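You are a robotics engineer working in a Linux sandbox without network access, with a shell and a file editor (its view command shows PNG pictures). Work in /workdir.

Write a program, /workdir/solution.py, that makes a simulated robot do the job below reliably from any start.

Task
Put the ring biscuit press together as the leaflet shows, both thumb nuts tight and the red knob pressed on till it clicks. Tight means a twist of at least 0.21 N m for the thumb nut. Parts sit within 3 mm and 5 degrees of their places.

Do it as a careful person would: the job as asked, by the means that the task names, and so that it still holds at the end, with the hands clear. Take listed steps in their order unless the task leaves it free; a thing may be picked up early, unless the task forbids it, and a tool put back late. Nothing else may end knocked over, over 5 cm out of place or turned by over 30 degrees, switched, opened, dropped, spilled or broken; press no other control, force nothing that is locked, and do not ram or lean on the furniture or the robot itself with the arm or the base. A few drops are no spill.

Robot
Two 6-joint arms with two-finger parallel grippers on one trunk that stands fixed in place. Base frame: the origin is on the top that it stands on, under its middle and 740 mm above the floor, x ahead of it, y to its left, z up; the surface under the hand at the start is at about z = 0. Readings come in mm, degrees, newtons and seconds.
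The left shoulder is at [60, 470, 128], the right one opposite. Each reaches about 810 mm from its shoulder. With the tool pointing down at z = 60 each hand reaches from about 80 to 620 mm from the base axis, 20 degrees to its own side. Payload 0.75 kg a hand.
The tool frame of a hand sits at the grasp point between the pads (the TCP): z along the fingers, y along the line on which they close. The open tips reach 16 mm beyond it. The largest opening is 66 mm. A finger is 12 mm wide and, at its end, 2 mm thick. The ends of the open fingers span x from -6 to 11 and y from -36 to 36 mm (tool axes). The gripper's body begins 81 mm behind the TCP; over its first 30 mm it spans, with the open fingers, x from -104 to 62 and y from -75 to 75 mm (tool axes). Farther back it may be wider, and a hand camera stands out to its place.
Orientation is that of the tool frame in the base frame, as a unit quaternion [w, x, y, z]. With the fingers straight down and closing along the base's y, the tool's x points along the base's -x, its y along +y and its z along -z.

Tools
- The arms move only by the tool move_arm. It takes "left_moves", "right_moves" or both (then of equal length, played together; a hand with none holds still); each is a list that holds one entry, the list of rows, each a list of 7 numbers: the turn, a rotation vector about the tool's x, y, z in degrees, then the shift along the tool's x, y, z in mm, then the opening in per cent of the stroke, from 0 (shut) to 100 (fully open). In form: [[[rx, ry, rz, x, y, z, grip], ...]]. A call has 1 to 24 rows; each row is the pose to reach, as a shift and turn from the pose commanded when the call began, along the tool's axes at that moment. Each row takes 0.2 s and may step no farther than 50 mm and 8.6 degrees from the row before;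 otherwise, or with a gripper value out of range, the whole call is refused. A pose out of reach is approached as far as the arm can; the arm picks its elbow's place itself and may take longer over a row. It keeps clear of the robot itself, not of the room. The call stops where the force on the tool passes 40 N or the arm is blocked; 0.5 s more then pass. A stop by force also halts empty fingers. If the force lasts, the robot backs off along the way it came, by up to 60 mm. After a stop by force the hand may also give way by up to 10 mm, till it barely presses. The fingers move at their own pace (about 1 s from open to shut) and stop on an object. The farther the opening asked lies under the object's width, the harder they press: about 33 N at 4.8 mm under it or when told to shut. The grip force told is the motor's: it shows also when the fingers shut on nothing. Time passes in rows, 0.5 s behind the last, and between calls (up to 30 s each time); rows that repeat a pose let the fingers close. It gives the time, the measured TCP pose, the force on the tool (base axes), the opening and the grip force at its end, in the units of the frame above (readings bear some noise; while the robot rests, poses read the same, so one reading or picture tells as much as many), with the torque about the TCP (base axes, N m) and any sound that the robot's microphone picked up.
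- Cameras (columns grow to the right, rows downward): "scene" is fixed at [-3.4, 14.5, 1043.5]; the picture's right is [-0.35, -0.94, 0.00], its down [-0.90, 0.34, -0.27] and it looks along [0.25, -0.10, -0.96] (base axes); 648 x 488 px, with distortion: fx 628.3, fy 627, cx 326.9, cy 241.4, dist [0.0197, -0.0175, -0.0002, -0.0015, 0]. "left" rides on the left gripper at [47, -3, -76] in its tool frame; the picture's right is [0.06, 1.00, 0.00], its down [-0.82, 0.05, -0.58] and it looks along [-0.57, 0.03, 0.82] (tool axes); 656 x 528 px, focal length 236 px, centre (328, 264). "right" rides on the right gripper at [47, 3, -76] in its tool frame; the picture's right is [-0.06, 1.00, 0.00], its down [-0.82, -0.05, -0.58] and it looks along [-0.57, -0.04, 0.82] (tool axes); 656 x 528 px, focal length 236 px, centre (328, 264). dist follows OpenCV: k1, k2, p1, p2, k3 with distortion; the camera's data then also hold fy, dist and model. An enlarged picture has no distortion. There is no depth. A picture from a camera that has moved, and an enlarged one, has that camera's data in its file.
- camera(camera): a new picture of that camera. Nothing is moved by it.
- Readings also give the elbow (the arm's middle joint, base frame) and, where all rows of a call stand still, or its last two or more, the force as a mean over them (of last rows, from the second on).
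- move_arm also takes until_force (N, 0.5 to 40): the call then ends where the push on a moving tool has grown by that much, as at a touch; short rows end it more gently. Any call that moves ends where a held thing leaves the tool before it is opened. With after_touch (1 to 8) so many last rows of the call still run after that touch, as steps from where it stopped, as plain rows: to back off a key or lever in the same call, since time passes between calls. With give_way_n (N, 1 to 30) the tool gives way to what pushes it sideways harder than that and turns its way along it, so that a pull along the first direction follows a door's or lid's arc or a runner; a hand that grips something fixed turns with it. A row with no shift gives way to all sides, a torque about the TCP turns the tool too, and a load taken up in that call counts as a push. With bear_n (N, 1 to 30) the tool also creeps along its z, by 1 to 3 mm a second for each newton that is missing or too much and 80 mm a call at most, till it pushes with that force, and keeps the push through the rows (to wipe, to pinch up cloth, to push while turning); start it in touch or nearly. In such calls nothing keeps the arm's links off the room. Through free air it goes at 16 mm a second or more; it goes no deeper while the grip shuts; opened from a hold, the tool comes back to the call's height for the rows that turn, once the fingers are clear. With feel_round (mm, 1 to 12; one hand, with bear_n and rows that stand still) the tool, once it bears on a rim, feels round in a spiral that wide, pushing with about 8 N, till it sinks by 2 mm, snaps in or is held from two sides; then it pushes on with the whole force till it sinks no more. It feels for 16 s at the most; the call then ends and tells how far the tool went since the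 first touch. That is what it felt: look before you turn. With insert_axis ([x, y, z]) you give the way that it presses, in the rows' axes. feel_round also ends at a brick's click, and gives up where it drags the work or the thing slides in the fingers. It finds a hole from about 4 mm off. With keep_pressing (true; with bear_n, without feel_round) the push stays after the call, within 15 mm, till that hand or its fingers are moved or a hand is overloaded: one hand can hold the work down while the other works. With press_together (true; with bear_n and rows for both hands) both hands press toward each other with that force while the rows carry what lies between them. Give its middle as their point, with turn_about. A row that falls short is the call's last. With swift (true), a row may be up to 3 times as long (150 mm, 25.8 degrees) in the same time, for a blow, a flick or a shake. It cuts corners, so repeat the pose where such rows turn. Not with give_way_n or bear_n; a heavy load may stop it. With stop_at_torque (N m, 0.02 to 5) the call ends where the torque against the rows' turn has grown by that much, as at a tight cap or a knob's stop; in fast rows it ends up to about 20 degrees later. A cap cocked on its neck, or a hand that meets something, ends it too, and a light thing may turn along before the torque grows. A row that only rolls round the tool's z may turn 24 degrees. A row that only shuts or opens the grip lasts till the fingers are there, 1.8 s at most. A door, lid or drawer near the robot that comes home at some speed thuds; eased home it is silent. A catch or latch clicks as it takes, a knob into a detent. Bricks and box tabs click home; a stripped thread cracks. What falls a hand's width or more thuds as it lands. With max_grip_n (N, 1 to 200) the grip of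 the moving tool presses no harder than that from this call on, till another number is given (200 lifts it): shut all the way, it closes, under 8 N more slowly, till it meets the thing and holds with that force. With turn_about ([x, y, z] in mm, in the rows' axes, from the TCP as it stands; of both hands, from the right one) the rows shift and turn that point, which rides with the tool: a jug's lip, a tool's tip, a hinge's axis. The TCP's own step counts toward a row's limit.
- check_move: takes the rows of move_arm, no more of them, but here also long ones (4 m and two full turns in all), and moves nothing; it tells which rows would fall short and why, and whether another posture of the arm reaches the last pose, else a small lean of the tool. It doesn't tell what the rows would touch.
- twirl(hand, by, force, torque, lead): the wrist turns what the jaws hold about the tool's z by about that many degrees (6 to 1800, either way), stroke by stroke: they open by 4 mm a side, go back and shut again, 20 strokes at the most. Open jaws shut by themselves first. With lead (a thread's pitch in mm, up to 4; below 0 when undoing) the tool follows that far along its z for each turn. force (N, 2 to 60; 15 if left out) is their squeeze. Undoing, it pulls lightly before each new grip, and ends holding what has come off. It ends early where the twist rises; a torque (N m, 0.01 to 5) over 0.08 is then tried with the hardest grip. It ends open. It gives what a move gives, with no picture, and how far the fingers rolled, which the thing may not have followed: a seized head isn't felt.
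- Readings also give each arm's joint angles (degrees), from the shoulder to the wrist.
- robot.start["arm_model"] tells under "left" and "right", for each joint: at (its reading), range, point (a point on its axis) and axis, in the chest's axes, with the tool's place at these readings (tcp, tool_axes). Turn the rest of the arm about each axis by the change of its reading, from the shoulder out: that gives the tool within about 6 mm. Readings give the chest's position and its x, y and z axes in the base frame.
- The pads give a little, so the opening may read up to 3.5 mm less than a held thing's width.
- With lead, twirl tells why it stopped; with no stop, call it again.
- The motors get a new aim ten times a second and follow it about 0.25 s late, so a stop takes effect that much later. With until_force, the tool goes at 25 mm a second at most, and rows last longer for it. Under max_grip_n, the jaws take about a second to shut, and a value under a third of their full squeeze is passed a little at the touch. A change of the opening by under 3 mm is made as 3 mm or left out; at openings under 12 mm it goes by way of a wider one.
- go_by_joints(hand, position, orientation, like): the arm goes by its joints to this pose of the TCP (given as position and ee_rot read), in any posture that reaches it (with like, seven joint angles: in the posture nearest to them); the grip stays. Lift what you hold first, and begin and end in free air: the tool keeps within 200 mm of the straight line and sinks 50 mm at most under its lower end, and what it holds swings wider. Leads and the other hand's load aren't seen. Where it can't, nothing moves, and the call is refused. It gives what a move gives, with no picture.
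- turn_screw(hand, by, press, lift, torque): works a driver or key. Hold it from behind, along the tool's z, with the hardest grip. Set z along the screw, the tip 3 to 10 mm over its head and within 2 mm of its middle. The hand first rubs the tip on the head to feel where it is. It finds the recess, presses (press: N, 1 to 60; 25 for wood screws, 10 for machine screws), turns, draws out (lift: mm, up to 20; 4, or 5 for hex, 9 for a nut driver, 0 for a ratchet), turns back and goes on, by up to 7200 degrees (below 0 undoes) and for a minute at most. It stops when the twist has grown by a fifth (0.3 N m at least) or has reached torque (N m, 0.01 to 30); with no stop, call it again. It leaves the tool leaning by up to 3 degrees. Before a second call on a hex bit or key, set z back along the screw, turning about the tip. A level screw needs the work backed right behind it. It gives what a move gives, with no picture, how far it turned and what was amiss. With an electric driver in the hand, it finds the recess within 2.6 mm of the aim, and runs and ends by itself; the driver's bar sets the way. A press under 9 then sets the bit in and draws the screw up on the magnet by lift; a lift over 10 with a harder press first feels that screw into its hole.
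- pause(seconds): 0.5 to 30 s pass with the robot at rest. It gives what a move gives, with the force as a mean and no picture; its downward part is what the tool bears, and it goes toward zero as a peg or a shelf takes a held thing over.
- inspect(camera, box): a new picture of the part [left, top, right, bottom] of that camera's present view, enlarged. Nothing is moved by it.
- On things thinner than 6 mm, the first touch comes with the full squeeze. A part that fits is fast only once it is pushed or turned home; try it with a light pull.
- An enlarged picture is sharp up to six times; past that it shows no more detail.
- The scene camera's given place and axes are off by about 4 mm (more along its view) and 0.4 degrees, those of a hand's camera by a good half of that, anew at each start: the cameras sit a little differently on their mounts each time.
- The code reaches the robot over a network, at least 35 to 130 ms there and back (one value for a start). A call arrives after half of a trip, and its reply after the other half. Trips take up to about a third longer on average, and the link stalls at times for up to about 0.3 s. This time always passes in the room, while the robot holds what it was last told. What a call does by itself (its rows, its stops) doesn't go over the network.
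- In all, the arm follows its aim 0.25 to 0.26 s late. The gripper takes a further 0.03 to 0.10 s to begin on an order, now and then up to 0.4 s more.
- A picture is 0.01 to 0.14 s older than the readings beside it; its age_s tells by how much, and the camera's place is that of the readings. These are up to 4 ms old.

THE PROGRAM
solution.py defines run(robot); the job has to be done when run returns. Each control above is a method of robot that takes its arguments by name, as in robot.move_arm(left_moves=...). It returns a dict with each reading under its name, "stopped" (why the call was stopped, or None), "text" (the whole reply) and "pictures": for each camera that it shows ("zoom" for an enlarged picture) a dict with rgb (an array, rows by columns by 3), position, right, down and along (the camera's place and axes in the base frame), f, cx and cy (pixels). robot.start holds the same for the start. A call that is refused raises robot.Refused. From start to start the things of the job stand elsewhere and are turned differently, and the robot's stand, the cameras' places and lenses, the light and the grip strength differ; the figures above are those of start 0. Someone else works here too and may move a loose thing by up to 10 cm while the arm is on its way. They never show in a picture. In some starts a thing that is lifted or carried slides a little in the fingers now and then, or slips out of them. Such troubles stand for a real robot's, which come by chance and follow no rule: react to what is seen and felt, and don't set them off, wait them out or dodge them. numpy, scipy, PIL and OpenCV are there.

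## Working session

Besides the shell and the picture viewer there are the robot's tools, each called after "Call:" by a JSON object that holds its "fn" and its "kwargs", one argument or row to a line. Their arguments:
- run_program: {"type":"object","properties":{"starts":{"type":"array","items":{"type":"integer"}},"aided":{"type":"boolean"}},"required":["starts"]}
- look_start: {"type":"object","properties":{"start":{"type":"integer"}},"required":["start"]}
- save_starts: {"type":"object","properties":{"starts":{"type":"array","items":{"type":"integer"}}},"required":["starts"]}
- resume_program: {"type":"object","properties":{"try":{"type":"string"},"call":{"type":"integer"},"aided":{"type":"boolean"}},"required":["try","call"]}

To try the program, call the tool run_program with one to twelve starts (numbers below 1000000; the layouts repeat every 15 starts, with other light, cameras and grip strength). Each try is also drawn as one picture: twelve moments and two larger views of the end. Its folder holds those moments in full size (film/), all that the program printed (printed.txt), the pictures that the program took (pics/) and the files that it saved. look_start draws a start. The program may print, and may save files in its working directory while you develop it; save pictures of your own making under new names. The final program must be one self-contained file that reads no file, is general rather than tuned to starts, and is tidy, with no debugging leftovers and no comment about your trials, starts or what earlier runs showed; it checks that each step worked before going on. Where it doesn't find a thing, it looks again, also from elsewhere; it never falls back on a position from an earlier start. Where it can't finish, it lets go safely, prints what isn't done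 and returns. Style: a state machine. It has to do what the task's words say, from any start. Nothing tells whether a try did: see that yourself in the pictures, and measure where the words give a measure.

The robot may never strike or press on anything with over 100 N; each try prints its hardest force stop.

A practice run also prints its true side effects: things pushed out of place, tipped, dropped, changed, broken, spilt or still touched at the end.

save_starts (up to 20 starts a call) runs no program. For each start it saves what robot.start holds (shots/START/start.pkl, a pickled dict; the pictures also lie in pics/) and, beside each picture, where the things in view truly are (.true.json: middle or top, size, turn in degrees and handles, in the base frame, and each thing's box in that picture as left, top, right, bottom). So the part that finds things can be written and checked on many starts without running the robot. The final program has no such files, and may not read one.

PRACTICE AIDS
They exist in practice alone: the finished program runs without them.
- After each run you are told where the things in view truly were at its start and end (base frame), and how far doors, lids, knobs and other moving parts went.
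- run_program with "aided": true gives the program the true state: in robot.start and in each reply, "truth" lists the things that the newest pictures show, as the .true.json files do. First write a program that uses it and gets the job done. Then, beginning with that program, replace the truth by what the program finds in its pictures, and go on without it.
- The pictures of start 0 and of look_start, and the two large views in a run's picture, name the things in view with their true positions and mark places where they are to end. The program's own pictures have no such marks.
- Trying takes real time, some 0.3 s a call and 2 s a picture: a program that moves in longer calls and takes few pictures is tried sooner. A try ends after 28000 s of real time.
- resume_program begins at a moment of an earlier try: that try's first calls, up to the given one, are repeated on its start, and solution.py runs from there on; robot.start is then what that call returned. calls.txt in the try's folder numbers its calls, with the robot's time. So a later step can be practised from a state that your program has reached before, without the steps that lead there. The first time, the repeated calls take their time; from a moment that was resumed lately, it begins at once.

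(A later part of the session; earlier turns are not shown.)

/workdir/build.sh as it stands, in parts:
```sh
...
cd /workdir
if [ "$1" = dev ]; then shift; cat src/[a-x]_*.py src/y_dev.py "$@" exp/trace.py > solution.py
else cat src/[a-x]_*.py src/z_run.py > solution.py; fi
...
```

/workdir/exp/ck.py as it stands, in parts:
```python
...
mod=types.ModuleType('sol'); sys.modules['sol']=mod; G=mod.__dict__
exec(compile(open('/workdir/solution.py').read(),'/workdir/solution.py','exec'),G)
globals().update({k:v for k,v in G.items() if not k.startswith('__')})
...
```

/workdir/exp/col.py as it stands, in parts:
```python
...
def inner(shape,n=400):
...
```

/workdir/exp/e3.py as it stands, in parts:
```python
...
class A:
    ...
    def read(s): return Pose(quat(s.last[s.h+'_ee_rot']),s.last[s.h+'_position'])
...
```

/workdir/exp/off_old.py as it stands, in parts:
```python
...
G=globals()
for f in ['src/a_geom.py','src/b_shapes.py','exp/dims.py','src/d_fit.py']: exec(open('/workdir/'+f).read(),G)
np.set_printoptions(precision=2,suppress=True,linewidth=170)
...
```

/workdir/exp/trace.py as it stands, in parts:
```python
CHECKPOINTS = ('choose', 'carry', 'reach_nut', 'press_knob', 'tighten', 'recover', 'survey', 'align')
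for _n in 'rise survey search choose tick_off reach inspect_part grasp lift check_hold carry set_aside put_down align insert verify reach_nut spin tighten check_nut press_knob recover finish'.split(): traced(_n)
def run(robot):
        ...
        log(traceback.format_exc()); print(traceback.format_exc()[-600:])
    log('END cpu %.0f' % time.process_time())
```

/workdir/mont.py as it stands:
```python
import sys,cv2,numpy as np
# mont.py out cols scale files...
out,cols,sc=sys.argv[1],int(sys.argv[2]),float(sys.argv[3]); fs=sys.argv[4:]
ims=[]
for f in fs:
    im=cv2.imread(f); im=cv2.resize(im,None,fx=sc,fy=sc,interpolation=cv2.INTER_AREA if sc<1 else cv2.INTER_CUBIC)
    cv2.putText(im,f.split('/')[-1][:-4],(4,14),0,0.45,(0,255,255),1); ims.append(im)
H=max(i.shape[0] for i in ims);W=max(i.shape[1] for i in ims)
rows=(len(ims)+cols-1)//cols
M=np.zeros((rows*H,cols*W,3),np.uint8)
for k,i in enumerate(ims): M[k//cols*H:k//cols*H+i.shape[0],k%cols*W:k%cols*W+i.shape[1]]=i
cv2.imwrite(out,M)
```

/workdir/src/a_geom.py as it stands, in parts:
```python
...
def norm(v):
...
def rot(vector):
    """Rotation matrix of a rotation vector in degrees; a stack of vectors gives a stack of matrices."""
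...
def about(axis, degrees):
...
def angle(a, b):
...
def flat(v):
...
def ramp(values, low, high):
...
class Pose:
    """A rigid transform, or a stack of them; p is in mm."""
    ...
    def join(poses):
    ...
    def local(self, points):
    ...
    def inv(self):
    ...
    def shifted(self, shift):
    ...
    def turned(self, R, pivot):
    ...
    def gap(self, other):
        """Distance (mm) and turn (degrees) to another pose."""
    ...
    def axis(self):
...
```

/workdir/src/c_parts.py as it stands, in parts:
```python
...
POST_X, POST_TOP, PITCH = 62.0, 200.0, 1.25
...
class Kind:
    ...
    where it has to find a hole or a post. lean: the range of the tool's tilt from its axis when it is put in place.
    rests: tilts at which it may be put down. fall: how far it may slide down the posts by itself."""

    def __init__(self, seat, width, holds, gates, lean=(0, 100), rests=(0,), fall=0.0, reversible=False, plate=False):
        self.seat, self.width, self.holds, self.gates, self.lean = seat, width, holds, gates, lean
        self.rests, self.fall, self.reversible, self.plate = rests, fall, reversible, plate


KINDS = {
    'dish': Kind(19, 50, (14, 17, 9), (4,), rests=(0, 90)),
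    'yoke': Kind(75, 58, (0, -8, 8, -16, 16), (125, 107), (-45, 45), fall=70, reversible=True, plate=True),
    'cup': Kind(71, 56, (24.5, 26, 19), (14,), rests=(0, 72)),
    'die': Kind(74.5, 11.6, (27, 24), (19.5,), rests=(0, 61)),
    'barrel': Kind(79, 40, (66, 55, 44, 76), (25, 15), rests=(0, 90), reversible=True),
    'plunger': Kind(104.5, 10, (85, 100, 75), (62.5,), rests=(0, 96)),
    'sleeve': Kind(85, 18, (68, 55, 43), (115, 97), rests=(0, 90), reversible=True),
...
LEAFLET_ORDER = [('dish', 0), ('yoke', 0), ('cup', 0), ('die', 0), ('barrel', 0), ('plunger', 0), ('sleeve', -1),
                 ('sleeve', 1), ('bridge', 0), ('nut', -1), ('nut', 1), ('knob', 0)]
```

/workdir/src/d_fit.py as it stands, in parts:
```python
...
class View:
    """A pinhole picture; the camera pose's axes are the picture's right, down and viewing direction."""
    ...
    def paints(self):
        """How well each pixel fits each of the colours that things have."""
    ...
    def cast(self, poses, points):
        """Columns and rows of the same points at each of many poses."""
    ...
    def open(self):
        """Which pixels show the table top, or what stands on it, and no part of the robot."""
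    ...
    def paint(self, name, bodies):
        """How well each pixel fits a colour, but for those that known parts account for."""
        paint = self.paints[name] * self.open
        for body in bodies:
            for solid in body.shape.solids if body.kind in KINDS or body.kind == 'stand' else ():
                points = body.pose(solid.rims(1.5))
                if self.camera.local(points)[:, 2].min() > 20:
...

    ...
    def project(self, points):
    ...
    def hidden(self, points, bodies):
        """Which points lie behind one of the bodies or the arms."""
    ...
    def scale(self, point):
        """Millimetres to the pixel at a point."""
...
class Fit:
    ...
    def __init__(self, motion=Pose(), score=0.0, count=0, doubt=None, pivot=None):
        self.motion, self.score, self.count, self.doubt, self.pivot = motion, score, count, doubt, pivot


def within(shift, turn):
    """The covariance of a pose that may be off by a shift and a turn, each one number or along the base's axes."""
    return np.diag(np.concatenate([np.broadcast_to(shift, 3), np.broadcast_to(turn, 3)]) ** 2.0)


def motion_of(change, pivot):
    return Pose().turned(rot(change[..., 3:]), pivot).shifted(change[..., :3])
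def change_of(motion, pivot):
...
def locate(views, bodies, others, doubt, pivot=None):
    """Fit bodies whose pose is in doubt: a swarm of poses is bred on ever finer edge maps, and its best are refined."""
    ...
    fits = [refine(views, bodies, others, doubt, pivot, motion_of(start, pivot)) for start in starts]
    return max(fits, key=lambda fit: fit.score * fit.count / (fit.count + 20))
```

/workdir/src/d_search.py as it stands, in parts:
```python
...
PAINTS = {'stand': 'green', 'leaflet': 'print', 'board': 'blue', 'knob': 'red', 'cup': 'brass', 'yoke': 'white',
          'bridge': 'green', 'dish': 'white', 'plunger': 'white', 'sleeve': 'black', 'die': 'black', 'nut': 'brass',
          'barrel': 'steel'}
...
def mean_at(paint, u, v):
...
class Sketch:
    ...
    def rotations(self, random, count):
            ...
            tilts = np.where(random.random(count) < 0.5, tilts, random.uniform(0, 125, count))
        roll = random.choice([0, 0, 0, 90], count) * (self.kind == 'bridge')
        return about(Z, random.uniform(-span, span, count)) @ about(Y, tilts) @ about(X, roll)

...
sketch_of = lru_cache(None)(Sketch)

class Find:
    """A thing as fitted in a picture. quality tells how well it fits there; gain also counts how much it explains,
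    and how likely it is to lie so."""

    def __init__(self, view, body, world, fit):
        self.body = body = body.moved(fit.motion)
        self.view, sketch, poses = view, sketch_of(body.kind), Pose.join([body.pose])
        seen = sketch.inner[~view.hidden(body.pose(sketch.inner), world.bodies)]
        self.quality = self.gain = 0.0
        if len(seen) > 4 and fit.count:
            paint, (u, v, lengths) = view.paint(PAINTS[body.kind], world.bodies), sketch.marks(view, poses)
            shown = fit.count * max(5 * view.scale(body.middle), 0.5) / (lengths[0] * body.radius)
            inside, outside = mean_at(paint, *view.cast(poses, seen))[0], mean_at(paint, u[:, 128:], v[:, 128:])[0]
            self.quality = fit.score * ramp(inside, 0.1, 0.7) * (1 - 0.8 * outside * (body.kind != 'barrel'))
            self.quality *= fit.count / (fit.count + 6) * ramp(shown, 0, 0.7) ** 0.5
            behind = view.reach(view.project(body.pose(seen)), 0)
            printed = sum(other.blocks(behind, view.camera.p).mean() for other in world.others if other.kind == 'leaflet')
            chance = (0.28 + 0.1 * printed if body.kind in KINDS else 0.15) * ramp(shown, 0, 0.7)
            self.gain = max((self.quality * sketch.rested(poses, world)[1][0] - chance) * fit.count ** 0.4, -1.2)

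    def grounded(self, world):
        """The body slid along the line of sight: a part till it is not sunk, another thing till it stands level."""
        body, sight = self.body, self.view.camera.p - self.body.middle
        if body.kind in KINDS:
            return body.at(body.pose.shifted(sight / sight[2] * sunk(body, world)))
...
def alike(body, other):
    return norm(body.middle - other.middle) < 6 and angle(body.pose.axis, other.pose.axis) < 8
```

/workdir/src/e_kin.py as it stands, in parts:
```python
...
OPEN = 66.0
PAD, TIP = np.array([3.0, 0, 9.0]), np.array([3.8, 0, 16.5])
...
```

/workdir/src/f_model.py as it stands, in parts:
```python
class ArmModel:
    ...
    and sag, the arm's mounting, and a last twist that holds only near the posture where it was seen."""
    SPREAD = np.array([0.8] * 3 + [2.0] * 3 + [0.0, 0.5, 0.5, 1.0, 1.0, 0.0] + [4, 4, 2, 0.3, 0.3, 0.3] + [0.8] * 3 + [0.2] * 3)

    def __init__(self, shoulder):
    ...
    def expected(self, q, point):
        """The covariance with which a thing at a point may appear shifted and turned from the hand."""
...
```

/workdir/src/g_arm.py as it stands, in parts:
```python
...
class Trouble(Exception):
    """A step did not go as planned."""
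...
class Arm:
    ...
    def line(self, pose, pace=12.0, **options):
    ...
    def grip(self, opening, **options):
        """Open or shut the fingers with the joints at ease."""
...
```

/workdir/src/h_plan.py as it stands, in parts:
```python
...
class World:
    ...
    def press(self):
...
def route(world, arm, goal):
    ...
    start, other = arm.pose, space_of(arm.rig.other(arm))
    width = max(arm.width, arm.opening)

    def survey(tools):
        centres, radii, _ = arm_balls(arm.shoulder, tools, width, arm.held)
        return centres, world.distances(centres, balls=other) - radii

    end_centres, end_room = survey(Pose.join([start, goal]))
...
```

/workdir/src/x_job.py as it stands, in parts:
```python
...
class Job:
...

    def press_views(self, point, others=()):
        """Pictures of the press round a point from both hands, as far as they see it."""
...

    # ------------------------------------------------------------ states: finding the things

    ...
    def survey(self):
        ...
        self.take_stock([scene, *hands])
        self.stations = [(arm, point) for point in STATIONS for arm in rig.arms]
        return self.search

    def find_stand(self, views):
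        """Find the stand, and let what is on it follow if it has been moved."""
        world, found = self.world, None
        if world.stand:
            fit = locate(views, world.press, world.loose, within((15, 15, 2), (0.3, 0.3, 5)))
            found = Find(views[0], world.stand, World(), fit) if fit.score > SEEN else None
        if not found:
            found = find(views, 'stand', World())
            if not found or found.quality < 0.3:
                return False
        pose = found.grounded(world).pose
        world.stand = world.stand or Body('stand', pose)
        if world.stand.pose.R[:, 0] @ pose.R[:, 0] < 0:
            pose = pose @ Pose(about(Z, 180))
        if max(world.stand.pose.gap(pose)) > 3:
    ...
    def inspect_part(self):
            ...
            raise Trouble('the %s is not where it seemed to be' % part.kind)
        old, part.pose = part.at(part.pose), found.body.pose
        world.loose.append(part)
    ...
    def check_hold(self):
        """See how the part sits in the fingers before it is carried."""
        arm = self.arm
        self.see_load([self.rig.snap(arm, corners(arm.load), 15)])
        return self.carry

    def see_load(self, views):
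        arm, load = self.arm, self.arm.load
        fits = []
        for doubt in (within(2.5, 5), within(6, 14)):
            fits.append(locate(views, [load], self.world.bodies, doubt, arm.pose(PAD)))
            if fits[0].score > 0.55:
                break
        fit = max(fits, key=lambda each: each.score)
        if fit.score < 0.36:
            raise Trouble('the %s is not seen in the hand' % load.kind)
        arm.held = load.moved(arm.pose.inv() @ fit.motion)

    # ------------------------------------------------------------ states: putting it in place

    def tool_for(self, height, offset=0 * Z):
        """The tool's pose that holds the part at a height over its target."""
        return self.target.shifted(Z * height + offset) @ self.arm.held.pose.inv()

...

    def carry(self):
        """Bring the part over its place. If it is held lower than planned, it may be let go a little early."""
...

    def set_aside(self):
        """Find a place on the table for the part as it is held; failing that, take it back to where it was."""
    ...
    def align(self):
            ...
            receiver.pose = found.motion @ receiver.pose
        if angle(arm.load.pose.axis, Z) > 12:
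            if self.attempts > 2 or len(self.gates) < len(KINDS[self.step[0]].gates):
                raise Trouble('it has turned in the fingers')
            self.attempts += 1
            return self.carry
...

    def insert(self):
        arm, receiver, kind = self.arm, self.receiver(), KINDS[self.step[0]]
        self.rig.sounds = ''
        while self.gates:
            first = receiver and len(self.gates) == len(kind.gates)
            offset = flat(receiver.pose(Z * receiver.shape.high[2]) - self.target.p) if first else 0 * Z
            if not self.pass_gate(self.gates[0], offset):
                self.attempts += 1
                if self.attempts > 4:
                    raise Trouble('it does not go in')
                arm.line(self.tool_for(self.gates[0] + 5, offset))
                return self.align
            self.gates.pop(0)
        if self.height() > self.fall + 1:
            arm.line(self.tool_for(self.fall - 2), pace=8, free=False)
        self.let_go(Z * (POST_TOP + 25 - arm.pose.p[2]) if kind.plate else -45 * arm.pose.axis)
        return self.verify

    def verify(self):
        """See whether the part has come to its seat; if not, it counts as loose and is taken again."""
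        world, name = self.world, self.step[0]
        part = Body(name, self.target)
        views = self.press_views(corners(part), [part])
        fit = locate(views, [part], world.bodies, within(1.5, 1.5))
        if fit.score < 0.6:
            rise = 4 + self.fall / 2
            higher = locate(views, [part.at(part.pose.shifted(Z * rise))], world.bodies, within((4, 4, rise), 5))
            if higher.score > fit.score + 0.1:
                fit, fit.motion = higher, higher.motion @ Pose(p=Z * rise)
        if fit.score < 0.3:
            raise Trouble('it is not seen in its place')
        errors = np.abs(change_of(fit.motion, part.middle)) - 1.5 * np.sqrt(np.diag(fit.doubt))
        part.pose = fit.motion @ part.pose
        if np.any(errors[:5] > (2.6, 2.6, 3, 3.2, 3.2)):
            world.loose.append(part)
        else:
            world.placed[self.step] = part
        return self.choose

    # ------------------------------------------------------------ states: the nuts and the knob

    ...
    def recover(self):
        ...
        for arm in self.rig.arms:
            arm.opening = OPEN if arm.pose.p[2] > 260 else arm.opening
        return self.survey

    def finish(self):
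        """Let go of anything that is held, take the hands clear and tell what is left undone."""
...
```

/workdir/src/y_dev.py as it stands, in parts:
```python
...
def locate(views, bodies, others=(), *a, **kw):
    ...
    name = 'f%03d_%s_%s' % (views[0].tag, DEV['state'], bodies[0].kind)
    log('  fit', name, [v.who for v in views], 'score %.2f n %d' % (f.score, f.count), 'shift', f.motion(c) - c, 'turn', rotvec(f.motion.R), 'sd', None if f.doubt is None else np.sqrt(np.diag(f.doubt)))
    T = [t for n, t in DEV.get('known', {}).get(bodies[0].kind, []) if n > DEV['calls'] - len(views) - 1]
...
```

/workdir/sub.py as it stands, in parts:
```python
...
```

```bash
cd /workdir && cp -r src /tmp/src_021 && cat > /tmp/e1.py <<'EOF'
import sys; sys.path.insert(0,'/workdir')
from sub import *
sub('src/d_fit.py','''        self.motion, self.score, self.count, self.doubt, self.pivot = motion, score, count, doubt, pivot


def within(shift, turn):
    """The covariance of a pose that may be off by a shift and a turn, each one number or along the base's axes."""
    return np.diag(np.concatenate([np.broadcast_to(shift, 3), np.broadcast_to(turn, 3)]) ** 2.0)
''','''        self.motion, self.score, self.count, self.doubt, self.pivot = motion, score, count, doubt, pivot
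        self.worth = score * count / (count + 20)


def within(shift, turn, axes=np.eye(3)):
    """The covariance of a pose that may be off by a shift and a turn, each one number or one for each axis."""
    spread = np.kron(np.eye(2), axes) * np.concatenate([np.broadcast_to(shift, 3), np.broadcast_to(turn, 3)])
    return spread @ spread.T
''')
sub('src/d_fit.py','''    return max(fits, key=lambda fit: fit.score * fit.count / (fit.count + 20))
''','''    return max(fits, key=lambda fit: fit.worth)


def relocate(views, body, others, doubt, guesses, expected):
    """Fit a body from other guesses at its motion. The expected fit stands unless one of these is clearly better."""
    best, bar = expected, expected.worth + 0.06
    for guess in guesses:
        fit = locate(views, [body.moved(guess)], others, doubt)
        if fit.worth > bar:
            best, bar, fit.motion = fit, fit.worth, fit.motion @ guess
    return best
''')
between('src/x_job.py','    def see_load(self, views):','    # ------------------------------------------------------------ states: putting it in place','''    def see_load(self, views):
        """Fit the held part in pictures. It may have slid down between the pads, or swung about them."""
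        arm, load, others = self.arm, self.arm.load, self.world.bodies
        tool, across = arm.pose, arm.pose.R[:, 1]
        pads = tool([(3, side * arm.width / 2, z) for side in (1, -1) for z in (-8, 3, 14)])
        slides = [Pose(p=slide * (across * across[2] - Z)) for slide in range(7, 50, 7)]
        slides = [slide for slide in slides if load.moved(slide).distance(pads).min() < 7]
        fit = locate(views, [load], others, within(2.5, 5), tool(PAD))
        fit = relocate(views, load, others, within((4, 2, 4), (3, 7, 3), tool.R), slides, fit)
        if fit.score < 0.55:
            swings = [Pose().turned(about(across, turn), tool(PAD)) for turn in range(-90, 91, 15)]
            fit = relocate(views, load, others, within((7, 2, 7), (4, 9, 4), tool.R), swings, fit)
        if fit.score < 0.36:
            raise Trouble('the %s is not seen in the hand' % load.kind)
        arm.held = load.moved(tool.inv() @ fit.motion)

''')
EOF
python /tmp/e1.py && ./build.sh dev && cat > exp/fits.py <<'EOF'
# helpers to replay saved fits
exec(open('/workdir/exp/ck.py').read())
G['DEV']['quiet']=1
def unbare(d):
    rgb=cv2.imdecode(d['jpg'],cv2.IMREAD_COLOR); valid=cv2.imdecode(d['valid'],0)
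    S=[Body('finger',Pose(s[0],s[1]),Hull(s[2],beyond=-10)) if len(s)==3 else Balls(*s) for s in d['screens']]
    v=View(rgb,Pose(d['R'],d['p']),d['f'],d['c'],S+[b for b in FIXTURES if b.distance(d['p'])>60],valid); v.who=d['who']; v.tag=d['tag']; return v
def loadfit(path):
    d=pickle.load(open(path,'rb')); mk=lambda B:[Body(k,Pose(R,p)) for k,R,p in B]
    V=[unbare(v) for v in d['views']]; B=mk(d['bodies']); O=mk(d['others'])
    if any(o.kind=='stand' for o in O) is False: pass
    return types.SimpleNamespace(views=V,bodies=B,others=O,motion=Pose(*d['motion']),score=d['score'],a=d['a'])
def world_of(O):
    w=World()
    for i,b in enumerate(O):
        if b.kind=='stand': w.stand=b
        elif b.kind not in KINDS: w.others.append(b)
        elif w.stand and w.on_stand(b) and angle(b.pose.axis,Z)<4 and abs(b.pose.p[2]-KINDS[b.kind].seat)<9: w.placed[(b.kind,i)]=b
        else: w.loose.append(b)
    return w
EOF
cat > exp/t_load.py <<'EOF'
exec(open('/workdir/exp/fits.py').read())
files=sorted(f for pat in sys.argv[1:] for f in glob.glob('/workdir/runs/'+pat) if 'stand' not in f)
for f in files:
    F=loadfit(f); load=F.bodies[0]
    fingers=[s for s in F.views[0].screens if isinstance(s,Body) and s.kind=='finger']
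    tool=min(fingers,key=lambda s:norm(s.pose(PAD)-F.a[1])).pose
    class A:
        pose=tool; width=KINDS[load.kind].width-1.5; held=load.moved(tool.inv())
        load=property(lambda s:s.held.moved(s.pose))
    j=types.SimpleNamespace(arm=A(),world=types.SimpleNamespace(bodies=F.others)); t=time.process_time()
    got=[]; _r=G['relocate']
    def rl(*a): r=_r(*a); got.append(r.score); return r
    G['relocate']=rl
    try: Job.see_load(j,F.views)
    except Trouble as e: print(e)
    G['relocate']=_r
    new=j.arm.load; old=load.moved(F.motion); d=norm(new.middle-old.middle); a=angle(new.pose.axis,old.pose.axis)
    if d>1 or a>2 or os.environ.get('ALL'): print(f[14:],'old %.2f new %.2f'%(F.score,got[-1]),'diff',new.middle-old.middle,'ang %.1f'%a,'pad',new.pose.local(tool(PAD)),'cpu %.1f'%(time.process_time()-t),flush=True)
print(len(files),'done')
EOF
export OMP_NUM_THREADS=1 OPENBLAS_NUM_THREADS=1
(python exp/t_load.py '020_*/f*_check_hold_*.pkl' '020_*/f*_align_*.pkl' > /tmp/tl_a.txt 2>&1 &) ; time python exp/t_load.py '021_*/f*_check_hold_*.pkl' '021_start3[013]/f*_align_*.pkl' '021_start32/f0[0-3]*_align_*.pkl'; sleep 20; cat /tmp/tl_a.txt
```

```text
021_start32/f034_check_hold_barrel.pkl old 0.36 new 0.69 diff [  0.08   1.2  -29.42] ang 2.7 pad [ 2.24 -0.9  91.74] cpu 1.4
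021_start32/f035_align_barrel.pkl old 0.30 new 0.74 diff [  4.87  -9.55 -24.17] ang 6.5 pad [ 0.25 -0.57 92.91] cpu 2.5
021_start32/f037_align_barrel.pkl old 0.47 new 0.67 diff [ -0.77  -4.08 -24.07] ang 0.4 pad [-0.01 -0.97 91.28] cpu 2.9
75 done
020_start12/f056_align_sleeve.pkl old 0.62 new 0.65 diff [-0.21  0.93 -0.33] ang 0.1 pad [ 2.41 -0.34 68.42] cpu 1.6
020_start7/f075_check_hold_nut.pkl old 0.48 new 0.49 diff [-0.66  0.41  0.72] ang 1.1 pad [ 1.27  0.12 11.85] cpu 4.4
real	1m36.509s
user	1m33.555s
sys	0m1.156s
```

```bash
cd /workdir && cat /tmp/tl_a.txt; grep -h "fit f.*verify_" runs/02[01]_start*/log.txt | grep -v _stand | awk '{print $5,$6,$7,$8,$9,$10,$11}' | sed -E 's/f[0-9]+_//' | sort | awk '{k=$1; s=""; for(i=1;i<=NF;i++) if($i=="score") s=$(i+1); a[k]=a[k]" "s} END{for(k in a) print k, a[k]}' | sort; python mont.py view/m.png 2 0.6 runs/021_start31/f025_verify_cup.jpg runs/021_start31/f028_inspect_part_cup.jpg runs/021_start32/f007_align_dish.jpg runs/021_start32/stock_*_left.jpg
```

```text
020_start12/f056_align_sleeve.pkl old 0.62 new 0.65 diff [-0.21  0.93 -0.33] ang 0.1 pad [ 2.41 -0.34 68.42] cpu 1.6
020_start7/f075_check_hold_nut.pkl old 0.48 new 0.49 diff [-0.66  0.41  0.72] ang 1.1 pad [ 1.27  0.12 11.85] cpu 4.4
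107 done
verify_barrel  0.59 0.60 0.62 0.62 0.65 0.69 0.71
verify_bridge  0.70 0.75 0.75 0.75 0.76 0.76
verify_cup  0.36 0.71 0.73 0.73 0.75 0.77 0.78 0.80 0.80
verify_die  0.62 0.65 0.66 0.69 0.69 0.70 0.75
verify_dish  0.77 0.82 0.84 0.86 0.87 0.88 0.89 0.90
verify_knob  0.60 0.63 0.63 0.64 0.64
verify_nut  0.66 0.69 0.70 0.72 0.76 0.76 0.76 0.77 0.77 0.79 0.80 0.83
verify_plunger  0.69 0.74 0.75 0.77 0.78 0.79
verify_sleeve  0.67 0.74 0.76 0.78 0.79 0.80 0.82 0.82 0.82 0.84 0.88 0.89
verify_yoke  0.77 0.78 0.80 0.81 0.82 0.82 0.82 0.84
```

View /workdir/view/m.png

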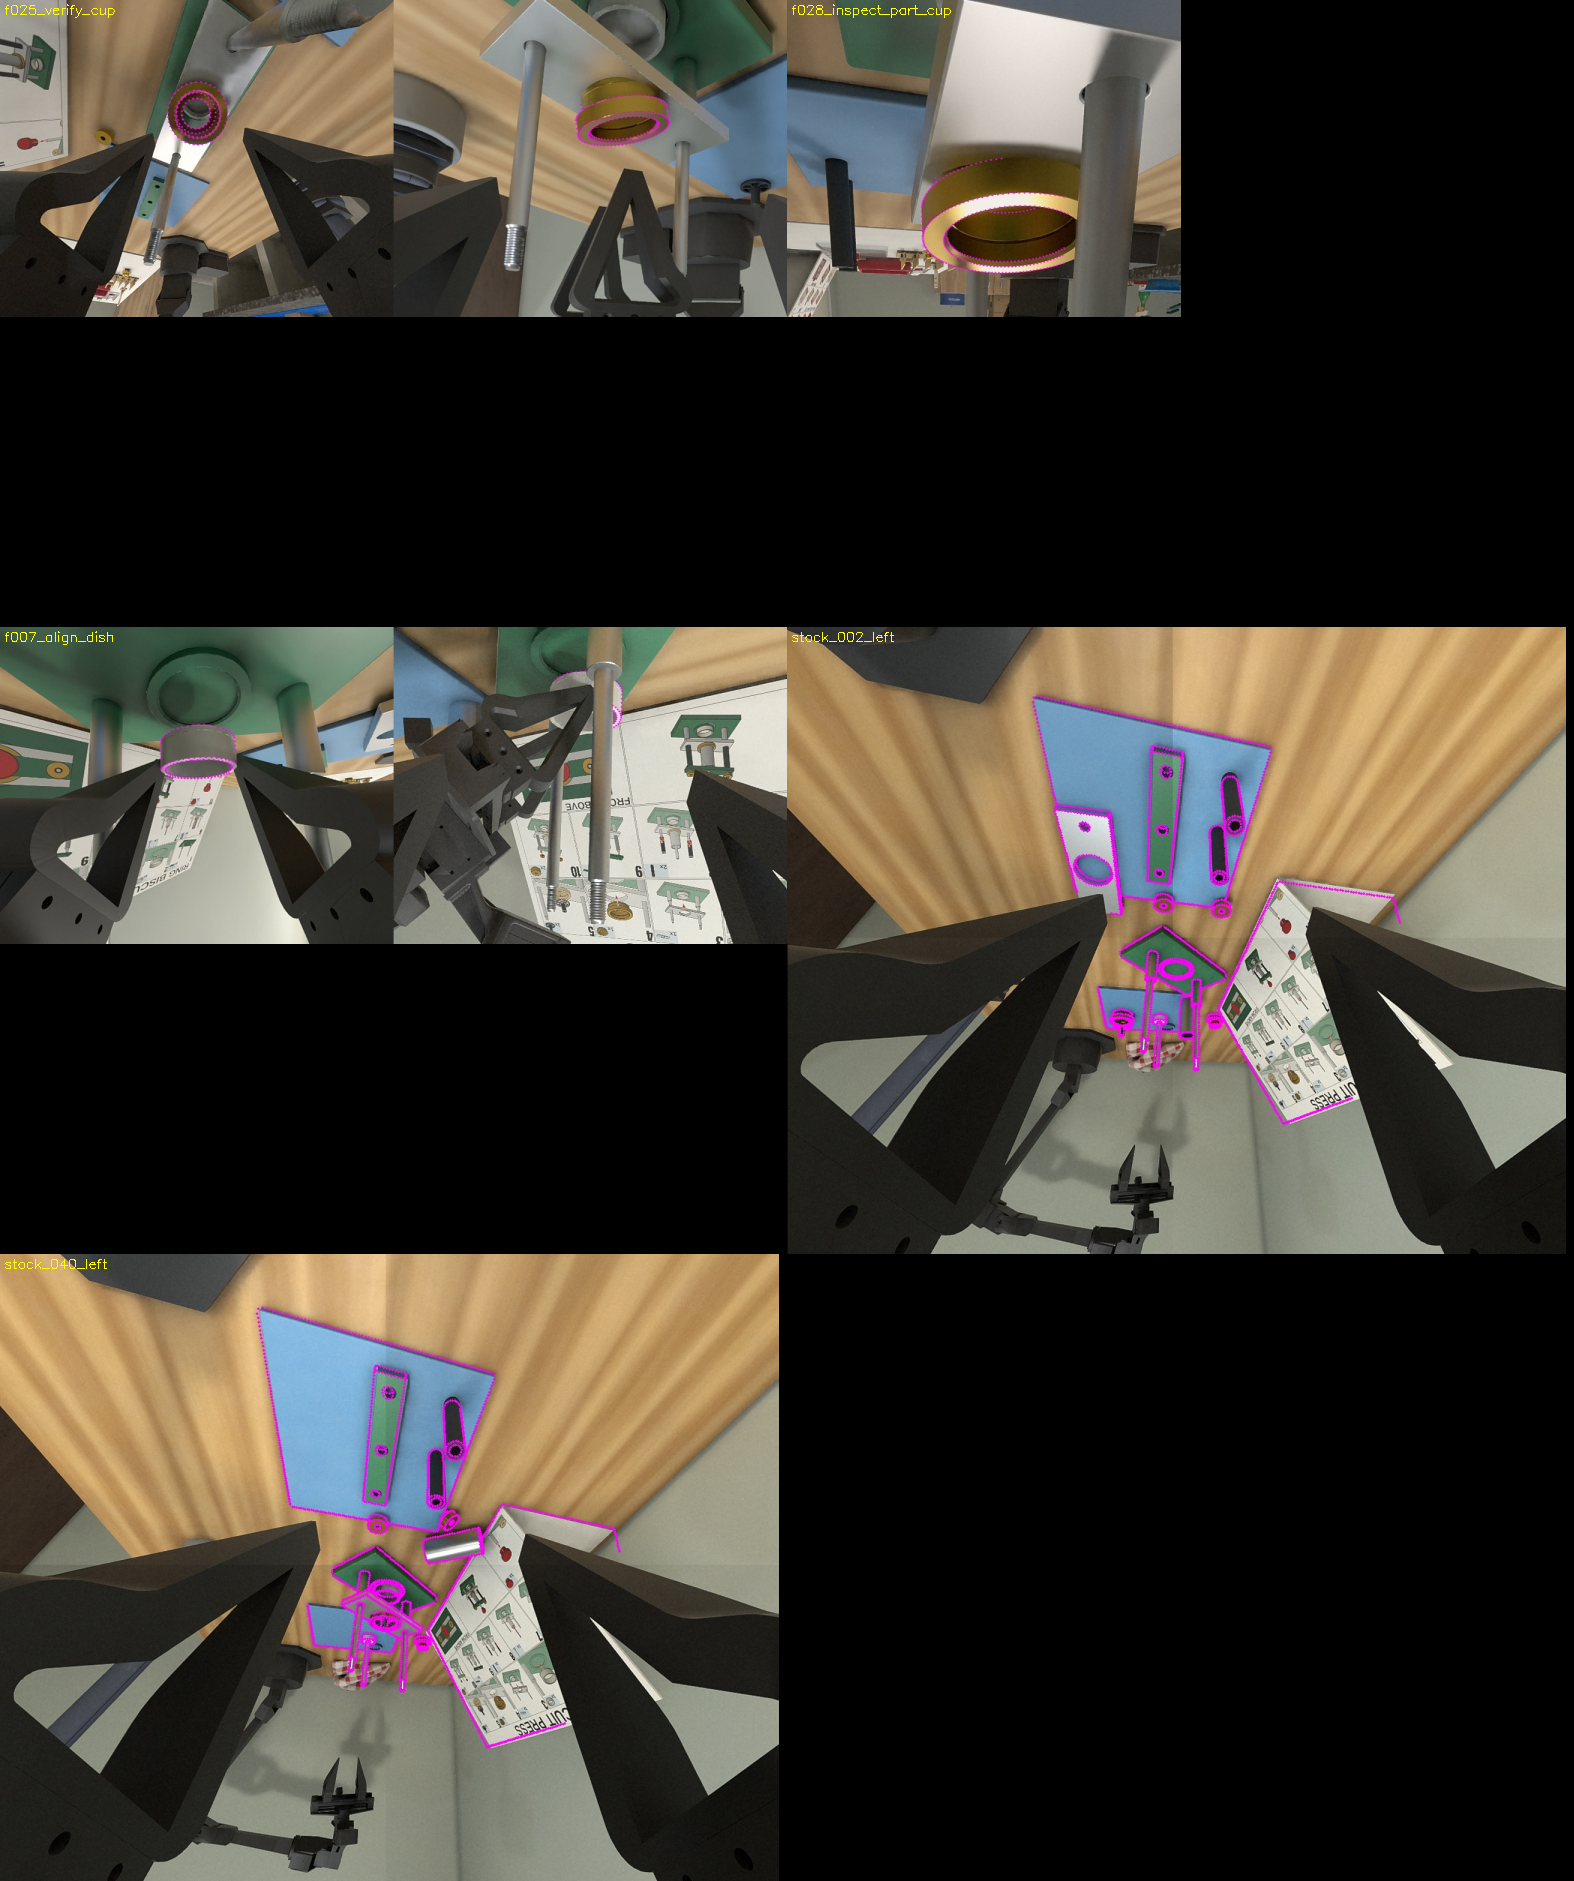

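```bash
cd /workdir && cat > /tmp/e2.py <<'EOF'
import sys; sys.path.insert(0,'/workdir')
from sub import *
# --- kinds: slide
sub('src/c_parts.py','''rests: tilts at which it may be put down. fall: how far it may slide down the posts by itself."""

    def __init__(self, seat, width, holds, gates, lean=(0, 100), rests=(0,), fall=0.0, reversible=False, plate=False):
        self.seat, self.width, self.holds, self.gates, self.lean = seat, width, holds, gates, lean
        self.rests, self.fall, self.reversible, self.plate = rests, fall, reversible, plate
''','''rests: tilts at which it may be put down. fall: how far it may drop down the posts by itself.
    slide: the room that is left under it while it is carried, since it may slide in the fingers."""

    def __init__(self, seat, width, holds, gates, lean=(0, 100), rests=(0,), fall=0.0, slide=0.0, reversible=False,
                 plate=False):
        self.seat, self.width, self.holds, self.gates, self.lean = seat, width, holds, gates, lean
        self.rests, self.fall, self.slide, self.reversible, self.plate = rests, fall, slide, reversible, plate
''')
sub('src/c_parts.py',"rests=(0, 90), reversible=True)","rests=(0, 90), slide=20, reversible=True)",0)
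sub('src/c_parts.py',"rests=(0, 96))","rests=(0, 96), slide=20)")
sub('src/h_plan.py','''    width = max(arm.width, arm.opening)

    def survey(tools):
        centres, radii, _ = arm_balls(arm.shoulder, tools, width, arm.held)
''','''    width = max(arm.width, arm.opening)
    held = arm.held and arm.held.at(arm.held.pose @ Pose(p=-KINDS[arm.held.kind].slide * Z))

    def survey(tools):
        centres, radii, _ = arm_balls(arm.shoulder, tools, width, held)
''')
# --- paints and finds
sub('src/d_fit.py','''        """How well each pixel fits a colour, but for those that known parts account for."""
        paint = self.paints[name] * self.open
        for body in bodies:
            for solid in body.shape.solids if body.kind in KINDS or body.kind == 'stand' else ():
''','''        """How well each pixel fits a colour, but for those that known parts, or the stand, account for."""
        paint = self.paints[name] * self.open
        for body in [body for body in bodies if body.kind in (*KINDS, 'stand')]:
            for solid in body.shape.solids[2 * (body.kind == 'stand' and name != 'green'):]:
''')
between('src/d_search.py','class Find:','    def grounded(self, world):','''class Find:
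    """A thing as fitted in a picture. quality tells how well it fits there; gain also counts how much it explains,
    and how likely it is to lie so. A part that is up on the press is seen against the press, and may lie any way."""

    def __init__(self, view, body, world, fit):
        self.body = body = body.moved(fit.motion)
        self.view, sketch, poses = view, sketch_of(body.kind), Pose.join([body.pose])
        seen = sketch.inner[~view.hidden(body.pose(sketch.inner), world.bodies)]
        self.quality = self.gain = 0.0
        if len(seen) > 4 and fit.count:
            rested, odds = sketch.rested(poses, world)
            aloft = body.kind in KINDS and body.pose.p[2] > rested.p[0, 2] + 15 and world.on_stand(body)
            paint = view.paint(PAINTS[body.kind], world.loose if aloft else world.bodies)
            u, v, lengths = sketch.marks(view, poses)
            shown = ramp(fit.count * max(5 * view.scale(body.middle), 0.5) / (lengths[0] * body.radius), 0, 0.7)
            inside, outside = mean_at(paint, *view.cast(poses, seen))[0], mean_at(paint, u[:, 128:], v[:, 128:])[0]
            self.quality = fit.worth * (fit.count + 20) / (fit.count + 6) * ramp(inside, 0.1, 0.7) * shown ** 0.5
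            self.quality *= 1 - 0.8 * outside * (body.kind != 'barrel' and not aloft)
            behind, eye = view.reach(view.project(body.pose(seen)), 0), view.camera.p
            printed = sum(other.blocks(behind, eye).mean() for other in world.others if other.kind == 'leaflet')
            chance = (0.28 + 0.1 * printed if body.kind in KINDS else 0.15) * shown
            self.gain = max((self.quality * max(odds[0], aloft) - chance) * fit.count ** 0.4, -1.2)

''')
sub('src/d_search.py',"fit.worth * (fit.count + 20) / (fit.count + 6) * ramp","fit.score * fit.count / (fit.count + 6) * ramp")
sub('src/d_search.py','''    return norm(body.middle - other.middle) < 6 and angle(body.pose.axis, other.pose.axis) < 8
''','''    return norm(body.middle - other.middle) < 6 and angle(body.pose.axis, twin(other, body).axis) < 8


def twin(part, like):
    """Of the poses in which a part looks the same, the one that is turned least from that of another."""
    kind, turns = KINDS.get(part.kind), [0 * Z]
    if kind and kind.reversible:
        turns += [180 * X, 180 * Y, 180 * Z]
    poses = part.pose @ Pose().turned(rot(turns), part.centre)
    return poses[np.argmin(poses.gap(like.pose)[1])]
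''')
sub('src/d_search.py','''        roll = random.choice([0, 0, 0, 90], count) * (self.kind == 'bridge')
''','''        elif self.kind in KINDS:
            tilts = random.uniform(0, 35, count) * (random.random(count) < 0.2)
        roll = random.choice([0, 0, 0, 90], count) * (self.kind == 'bridge')
''')
sub('src/x_job.py',"old, part.pose = part.at(part.pose), found.body.pose","old, part.pose = part.at(part.pose), twin(found.body, part)")
# --- model
sub('src/f_model.py','''    SPREAD = np.array([0.8] * 3 + [2.0] * 3 + [0.0, 0.5, 0.5, 1.0, 1.0, 0.0] + [4, 4, 2, 0.3, 0.3, 0.3] + [0.8] * 3 + [0.2] * 3)
''','''    SPREAD = np.ravel([(0.4, 0.4, 0.4, 3, 3, 3), (0, 0.5, 0.5, 1, 1, 0), (9, 9, 2, 0.3, 0.3, 0.3),
                       (0.8, 0.8, 0.8, 0.2, 0.2, 0.2)])
''')
# --- job
between('src/x_job.py','    def press_views(self','    # ------------------------------------------------------------ states: finding','''    def press_views(self, points, others=()):
        """Pictures of the press round some points from both hands, as far as they see it."""
        marks = np.vstack([self.world.stand.pose([(-POST_X, 0, 190), (POST_X, 0, 190), (0, 0, 30)]), points])
        arms = sorted(self.rig.arms, key=lambda arm: arm is not self.arm)
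        views = [self.rig.snap(arm, None if arm is self.arm else marks, 20) for arm in arms]
        views = [view for arm, view in zip(arms, views) if self.anchor(arm, view, others)]
        if not views:
            raise Trouble('the stand is not seen')
        return views

''')
sub('src/x_job.py','''        self.stations = [(arm, point) for point in STATIONS for arm in rig.arms]
        return self.search
''','''        self.stations = [(arm, point) for point in STATIONS for arm in rig.arms]
        return self.audit if self.picks else self.search

    def audit(self):
        """See whether trouble has unseated the last part, or has left the next one on the press."""
        world, name = self.world, self.step[0]
        if self.done:
            last = self.done[-1]
            part = world.placed.pop(last)
            if not self.judge(last, part.pose):
                world.placed[last] = part
            if last not in world.placed:
                self.done.pop()
        if world.placed.pop(self.step, None) or self.missing(name):
            self.judge(self.step, seat_goal(world, self.step).poses[0])
        return self.search
''')
sub('src/x_job.py','''        arm = self.arm
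        self.see_load([self.rig.snap(arm, corners(arm.load), 15)])
        return self.carry
''','''        self.see_load()
        self.attempts = 0
        return self.carry
''')
sub('src/x_job.py','''    def see_load(self, views):
''','''    def see_load(self, views=None):
''')
sub('src/x_job.py','''        tool, across = arm.pose, arm.pose.R[:, 1]
''','''        views = views or [self.rig.snap(arm, np.vstack([corners(load), corners(load) - 20 * Z]), 15)]
        tool, across, load = arm.pose, arm.pose.R[:, 1], arm.load
''')
sub('src/x_job.py','''        arm, load, others = self.arm, self.arm.load, self.world.bodies
        views = views or [self.rig.snap(arm, np.vstack([corners(load), corners(load) - 20 * Z]), 15)]
        tool, across, load = arm.pose, arm.pose.R[:, 1], arm.load
''','''        arm, others = self.arm, self.world.bodies
        views = views or [self.rig.snap(arm, np.vstack([corners(arm.load), corners(arm.load) - 20 * Z]), 15)]
        tool, across, load = arm.pose, arm.pose.R[:, 1], arm.load
''')
sub('src/x_job.py',"            self.see_load([self.rig.snap(arm, corners(arm.load), 15)])","            self.see_load()")
between('src/x_job.py','    def carry(self):','    def set_aside(self):','''    def dangles(self):
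        """Whether a long part has slid so far that it hangs by its very end."""
        held = self.arm.held
        return KINDS[held.kind].slide > 0 and held.pose.local(PAD)[2] > held.shape.high[2] - 2

    def carry(self):
        """Bring the part over its place. If it is held lower than planned, it may be let go a little early."""
        arm, goal, kind = self.arm, self.grip.goal, KINDS[self.arm.held.kind]
        for early in (0, 3):
            hold = arm.held.pose.inv().shifted(early * Z)
            put = plan_put(self.world, arm, arm.load, goal, hold)
            if put:
                break
        if not put or (goal.seat and self.dangles()):
            return self.set_aside
        self.target = put[0]
        self.fall = put_crowding(self.world, arm, arm.load, goal, self.target, hold)[1]
        tops = self.tool_for(goal.heights[-1] + 3).shifted(np.outer([1, 0.5, 0], goal.seat * kind.slide * Z))
        lowest, highest = self.tool_for(self.fall), tops[np.argmax(np.isfinite(posture_cost(arm, tops)) + [0, 0, 0.5])]
        way = [lowest, highest, lowest.shifted(-45 * lowest.axis)]
        self.make_room(way)
        self.go(arm, highest)
        if not goal.seat:
            return self.put_down
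        self.watch(self.target.p + Z * goal.heights[-1], way)
        self.gates = list(kind.gates)
        return self.align

''')
sub('src/x_job.py',"tops[np.argmax(np.isfinite(posture_cost(arm, tops)) + [0, 0, 0.5])]","tops[np.argmax(np.isfinite(posture_cost(arm, tops)) | [False, False, True])]")
sub('src/x_job.py','''        if angle(arm.load.pose.axis, Z) > 12:
            if self.attempts > 2 or len(self.gates) < len(KINDS[self.step[0]].gates):
                raise Trouble('it has turned in the fingers')
''','''        begun = len(self.gates) < len(KINDS[self.step[0]].gates)
        if angle(arm.load.pose.axis, Z) > 12 or (self.dangles() and not begun):
            if self.attempts > 3 or begun:
                raise Trouble('it has turned in the fingers')
''')
between('src/x_job.py','    def insert(self):','    # ------------------------------------------------------------ states: the nuts','''    def insert(self):
        """Lower the part through its gates and onto its seat, and let go there."""
        arm, receiver, kind = self.arm, self.receiver(), KINDS[self.step[0]]
        self.rig.sounds = ''
        while self.gates:
            first = receiver and len(self.gates) == len(kind.gates)
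            offset = flat(receiver.pose(Z * receiver.shape.high[2]) - self.target.p) if first else 0 * Z
            if not self.pass_gate(self.gates[0], offset):
                return self.back_out
            self.gates.pop(0)
        if self.height() > self.fall + 1:
            arm.line(self.tool_for(self.fall - 2), pace=8, free=False)
        if self.height() > self.fall + 5.5:
            self.gates = list(kind.gates)
            return self.back_out
        self.let_go(Z * (POST_TOP + 25 - arm.pose.p[2]) if kind.plate else -45 * arm.pose.axis)
        return self.verify

    def back_out(self):
        """The part has caught: raise it over the gate that it has to pass."""
        self.attempts += 1
        if self.attempts > 4:
            raise Trouble('it does not go in')
        self.arm.line(self.tool_for(max(self.gates[0] + 6, self.height() + 3)))
        return self.align

    def verify(self):
        if not self.judge(self.step, self.target):
            raise Trouble('it is not seen in its place')
        return self.choose

    def judge(self, step, seat):
        """Look for a step's part on and over its seat, and tell whether it is seen.
        On its seat it counts as placed; otherwise it counts as loose, to be taken again."""
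        world, part = self.world, Body(step[0], seat)
        rises = [Pose(p=Z * rise) for rise in np.arange(-3, KINDS[part.kind].gates[0] + 10, 9)]
        views = self.press_views(np.vstack([corners(part), corners(part) + rises[-1].p]), [part])
        fit = locate(views, [part], world.bodies, within(1.5, 1.5))
        if fit.score < 0.58:
            fit = relocate(views, part, world.bodies, within(5, 10), rises, fit)
        if max(Find(view, part, world, fit).quality for view in views) < 0.35:
            return False
        errors = np.abs(change_of(fit.motion, part.middle)) - 1.5 * np.sqrt(np.diag(fit.doubt))
        part.pose = fit.motion @ part.pose
        if np.any(errors[:5] > (2.6, 2.6, 3 if part.pose.p[2] > seat.p[2] else 12, 3.2, 3.2)):
            world.loose.append(part)
        else:
            world.placed[step] = part
        return True

''')
sub('src/x_job.py','''            arm.opening = OPEN if arm.pose.p[2] > 260 else arm.opening
        return self.survey
''','''            arm.opening = OPEN if arm.pose.p[2] > 260 else arm.opening
        self.arm = None
        return self.survey
''')
sub('exp/trace.py',"rise survey search","rise survey audit back_out search")
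EOF
python /tmp/e2.py && ./build.sh dev && cat > exp/t_judge.py <<'EOF'
exec(open('/workdir/exp/fits.py').read())
files=sorted(f for pat in sys.argv[2:] for f in glob.glob('/workdir/runs/'+pat) if 'stand' not in f)
def run(F,w,step,seat,tag):
    j=types.SimpleNamespace(world=w,press_views=lambda *a:F.views); Q=[]; _F=G['Find']
    def FF(v,p,w,fit): r=_F(v,p,w,fit); Q.append((r.quality,fit.score,fit.count,change_of(fit.motion,p.middle))); return r
    G['Find']=FF; n=len(w.loose); t=time.process_time()
    seen=Job.judge(j,step,seat); G['Find']=_F
    print(tag,step[0],'seen' if seen else 'NO','placed' if step in w.placed else 'loose' if len(w.loose)>n else '','q',' '.join('%.2f'%q[0] for q in Q),'score %.2f n %d'%Q[0][1:3],Q[0][3].round(1) if step not in w.placed else '','cpu %.0f'%(time.process_time()-t),flush=True)
for f in files:
    F=loadfit(f); part=F.bodies[0]; w=world_of(F.others); tag=f[14:-4]
    if sys.argv[1]=='pos': run(F,w,(part.kind,99),part.pose,tag)
    else:
        n=len(w.placed); w.placed[(part.kind,98)]=part.moved(F.motion)
        nxt=[s for s in LEAFLET_ORDER if not any(b.kind==s[0] and norm(flat(b.pose.p-seat_goal(w,s).poses.p[0]))<8 for b in w.placed.values())]
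        if nxt: run(F,w,(nxt[0][0],99),seat_goal(w,nxt[0]).poses[0],tag)
EOF
export OMP_NUM_THREADS=1 OPENBLAS_NUM_THREADS=1
(python exp/t_judge.py neg '02[01]_*/f*_verify_*.pkl' > /tmp/tj_neg.txt 2>&1 &) ; python exp/t_judge.py pos '02[01]_*/f*_verify_*.pkl' > /tmp/tj_pos.txt 2>&1; awk '{print $2,$3,$4,$6,$7}' /tmp/tj_pos.txt | sort | awk '{k=$1" "$2" "$3; a[k]=a[k]" "$4"/"$5} END{for(k in a) print k,a[k]}' | sort; grep -v placed /tmp/tj_pos.txt
```

```text
barrel seen placed  0.57/0.57 0.57/0.63 0.61/0.61 0.61/0.64 0.65/0.65 0.68/0.68
bridge seen placed  0.69/0.69 0.71/0.71 0.74/0.73 0.74/0.74 0.74/0.74 0.75/0.69
cup seen loose  0.79/0.79
cup seen placed  0.70/0.70 0.71/0.71 0.72/0.72 0.74/0.74 0.76/0.76 0.77/0.77 0.79/0.79
die seen placed  0.50/0.52 0.50/0.57 0.59/0.56 0.62/0.62 0.66/0.00 0.66/0.58 0.71/0.00
dish seen placed  0.43/0.80 0.50/0.66 0.58/0.82 0.73/0.83 0.76/0.79 0.80/0.86 0.84/0.83 0.87/0.81
knob seen placed  0.59/0.59 0.61/0.07 0.61/0.61 0.62/0.62 0.62/0.62
nut seen placed  0.64/0.64 0.67/0.67 0.68/0.68 0.69/0.69 0.73/0.73 0.73/0.73 0.73/0.73 0.74/0.74 0.74/0.74 0.76/0.76 0.77/0.77 0.80/0.80
plunger NO q  0.00/score 0.00/score 0.00/score 0.00/score 0.00/score 0.00/score
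sleeve seen placed  0.65/0.65 0.71/0.71 0.74/0.74 0.75/0.75 0.77/0.77 0.78/0.78 0.80/0.80 0.80/0.80 0.80/0.80 0.81/0.81 0.86/0.86 0.86/0.86
yoke seen placed  0.77/0.77 0.77/0.77 0.78/0.78 0.81/0.81 0.81/0.81 0.81/0.81 0.81/0.81 0.83/0.83
020_start12/f051_verify_plunger plunger NO  q 0.00 0.00 score 0.77 n 170 [ 0.2 -0.6  0.6  0.  -0.2 -0. ] cpu 0
020_start14/f054_verify_plunger plunger NO  q 0.00 0.00 score 0.78 n 169 [-0.4  0.1  0.5  0.   0.   0. ] cpu 0
020_start7/f048_verify_plunger plunger NO  q 0.00 0.00 score 0.79 n 175 [ 0.9  1.6  0.5 -0.2  0.1 -0. ] cpu 1
020_start8/f059_verify_plunger plunger NO  q 0.00 0.00 score 0.74 n 148 [ 0.3  0.2  0.7 -0.   0.   0. ] cpu 0
021_start30/f050_verify_plunger plunger NO  q 0.00 0.00 score 0.69 n 174 [ 0.9 -0.9  0.2 -0.   0.3  0. ] cpu 0
021_start31/f025_verify_cup cup seen loose q 0.79 0.79 score 0.79 n 508 [ 0.7  1.4  3.1 16.4  0.6  0. ] cpu 3
021_start33/f044_verify_plunger plunger NO  q 0.00 0.00 score 0.74 n 170 [ 0.8  0.8  0.5 -0.   0.3 -0. ] cpu 0
```

```bash
cd /workdir && sleep 200; wc -l /tmp/tj_neg.txt; sed -E 's/ +/ /g' /tmp/tj_neg.txt | awk '{k=$2; s=""; for(i=1;i<=NF;i++){ if($i=="score") s=$(i+1); if($i=="q") q=($(i+1)>$(i+2)&&$(i+2)!="score"||$(i+2)=="score")?$(i+1):$(i+2); if($i=="n") n=$(i+1)}; a[k]=a[k]" "s"/"q"/"n} END{for(k in a) print k,a[k]}' | sort
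```

```text
32 /tmp/tj_neg.txt
  /0.00/199 /0.00/199 /0.00/199 /0.00/199 /0.00/199 /0.00/199
"/workdir/exp/t_judge.py",  /0.00/199 /0.00/199
"/workdir/solution.py",  /0.00/199 /0.00/199 /0.00/199 /0.00/199 /0.00/199
(most  /0.00/199
=  /0.00/199 /0.00/199 /0.00/199 /0.00/199
G['Find']=_F  /0.00/199
OpenCV(4.12.0)  /0.00/199
barrel  0.38/0.32/262
bridge  0.52/0.00/196
cup  0.34/0.00/311
cv2.remap(maps.reshape(-1,  /0.00/199
die  0.43/0.13/329
nut  0.36/0.00/199
nxt:  /0.00/199
plunger  0.42/0.00/286
sleeve  0.42/0.08/288 0.61/0.04/85
view,  /0.00/199
yoke  0.47/0.46/389
```

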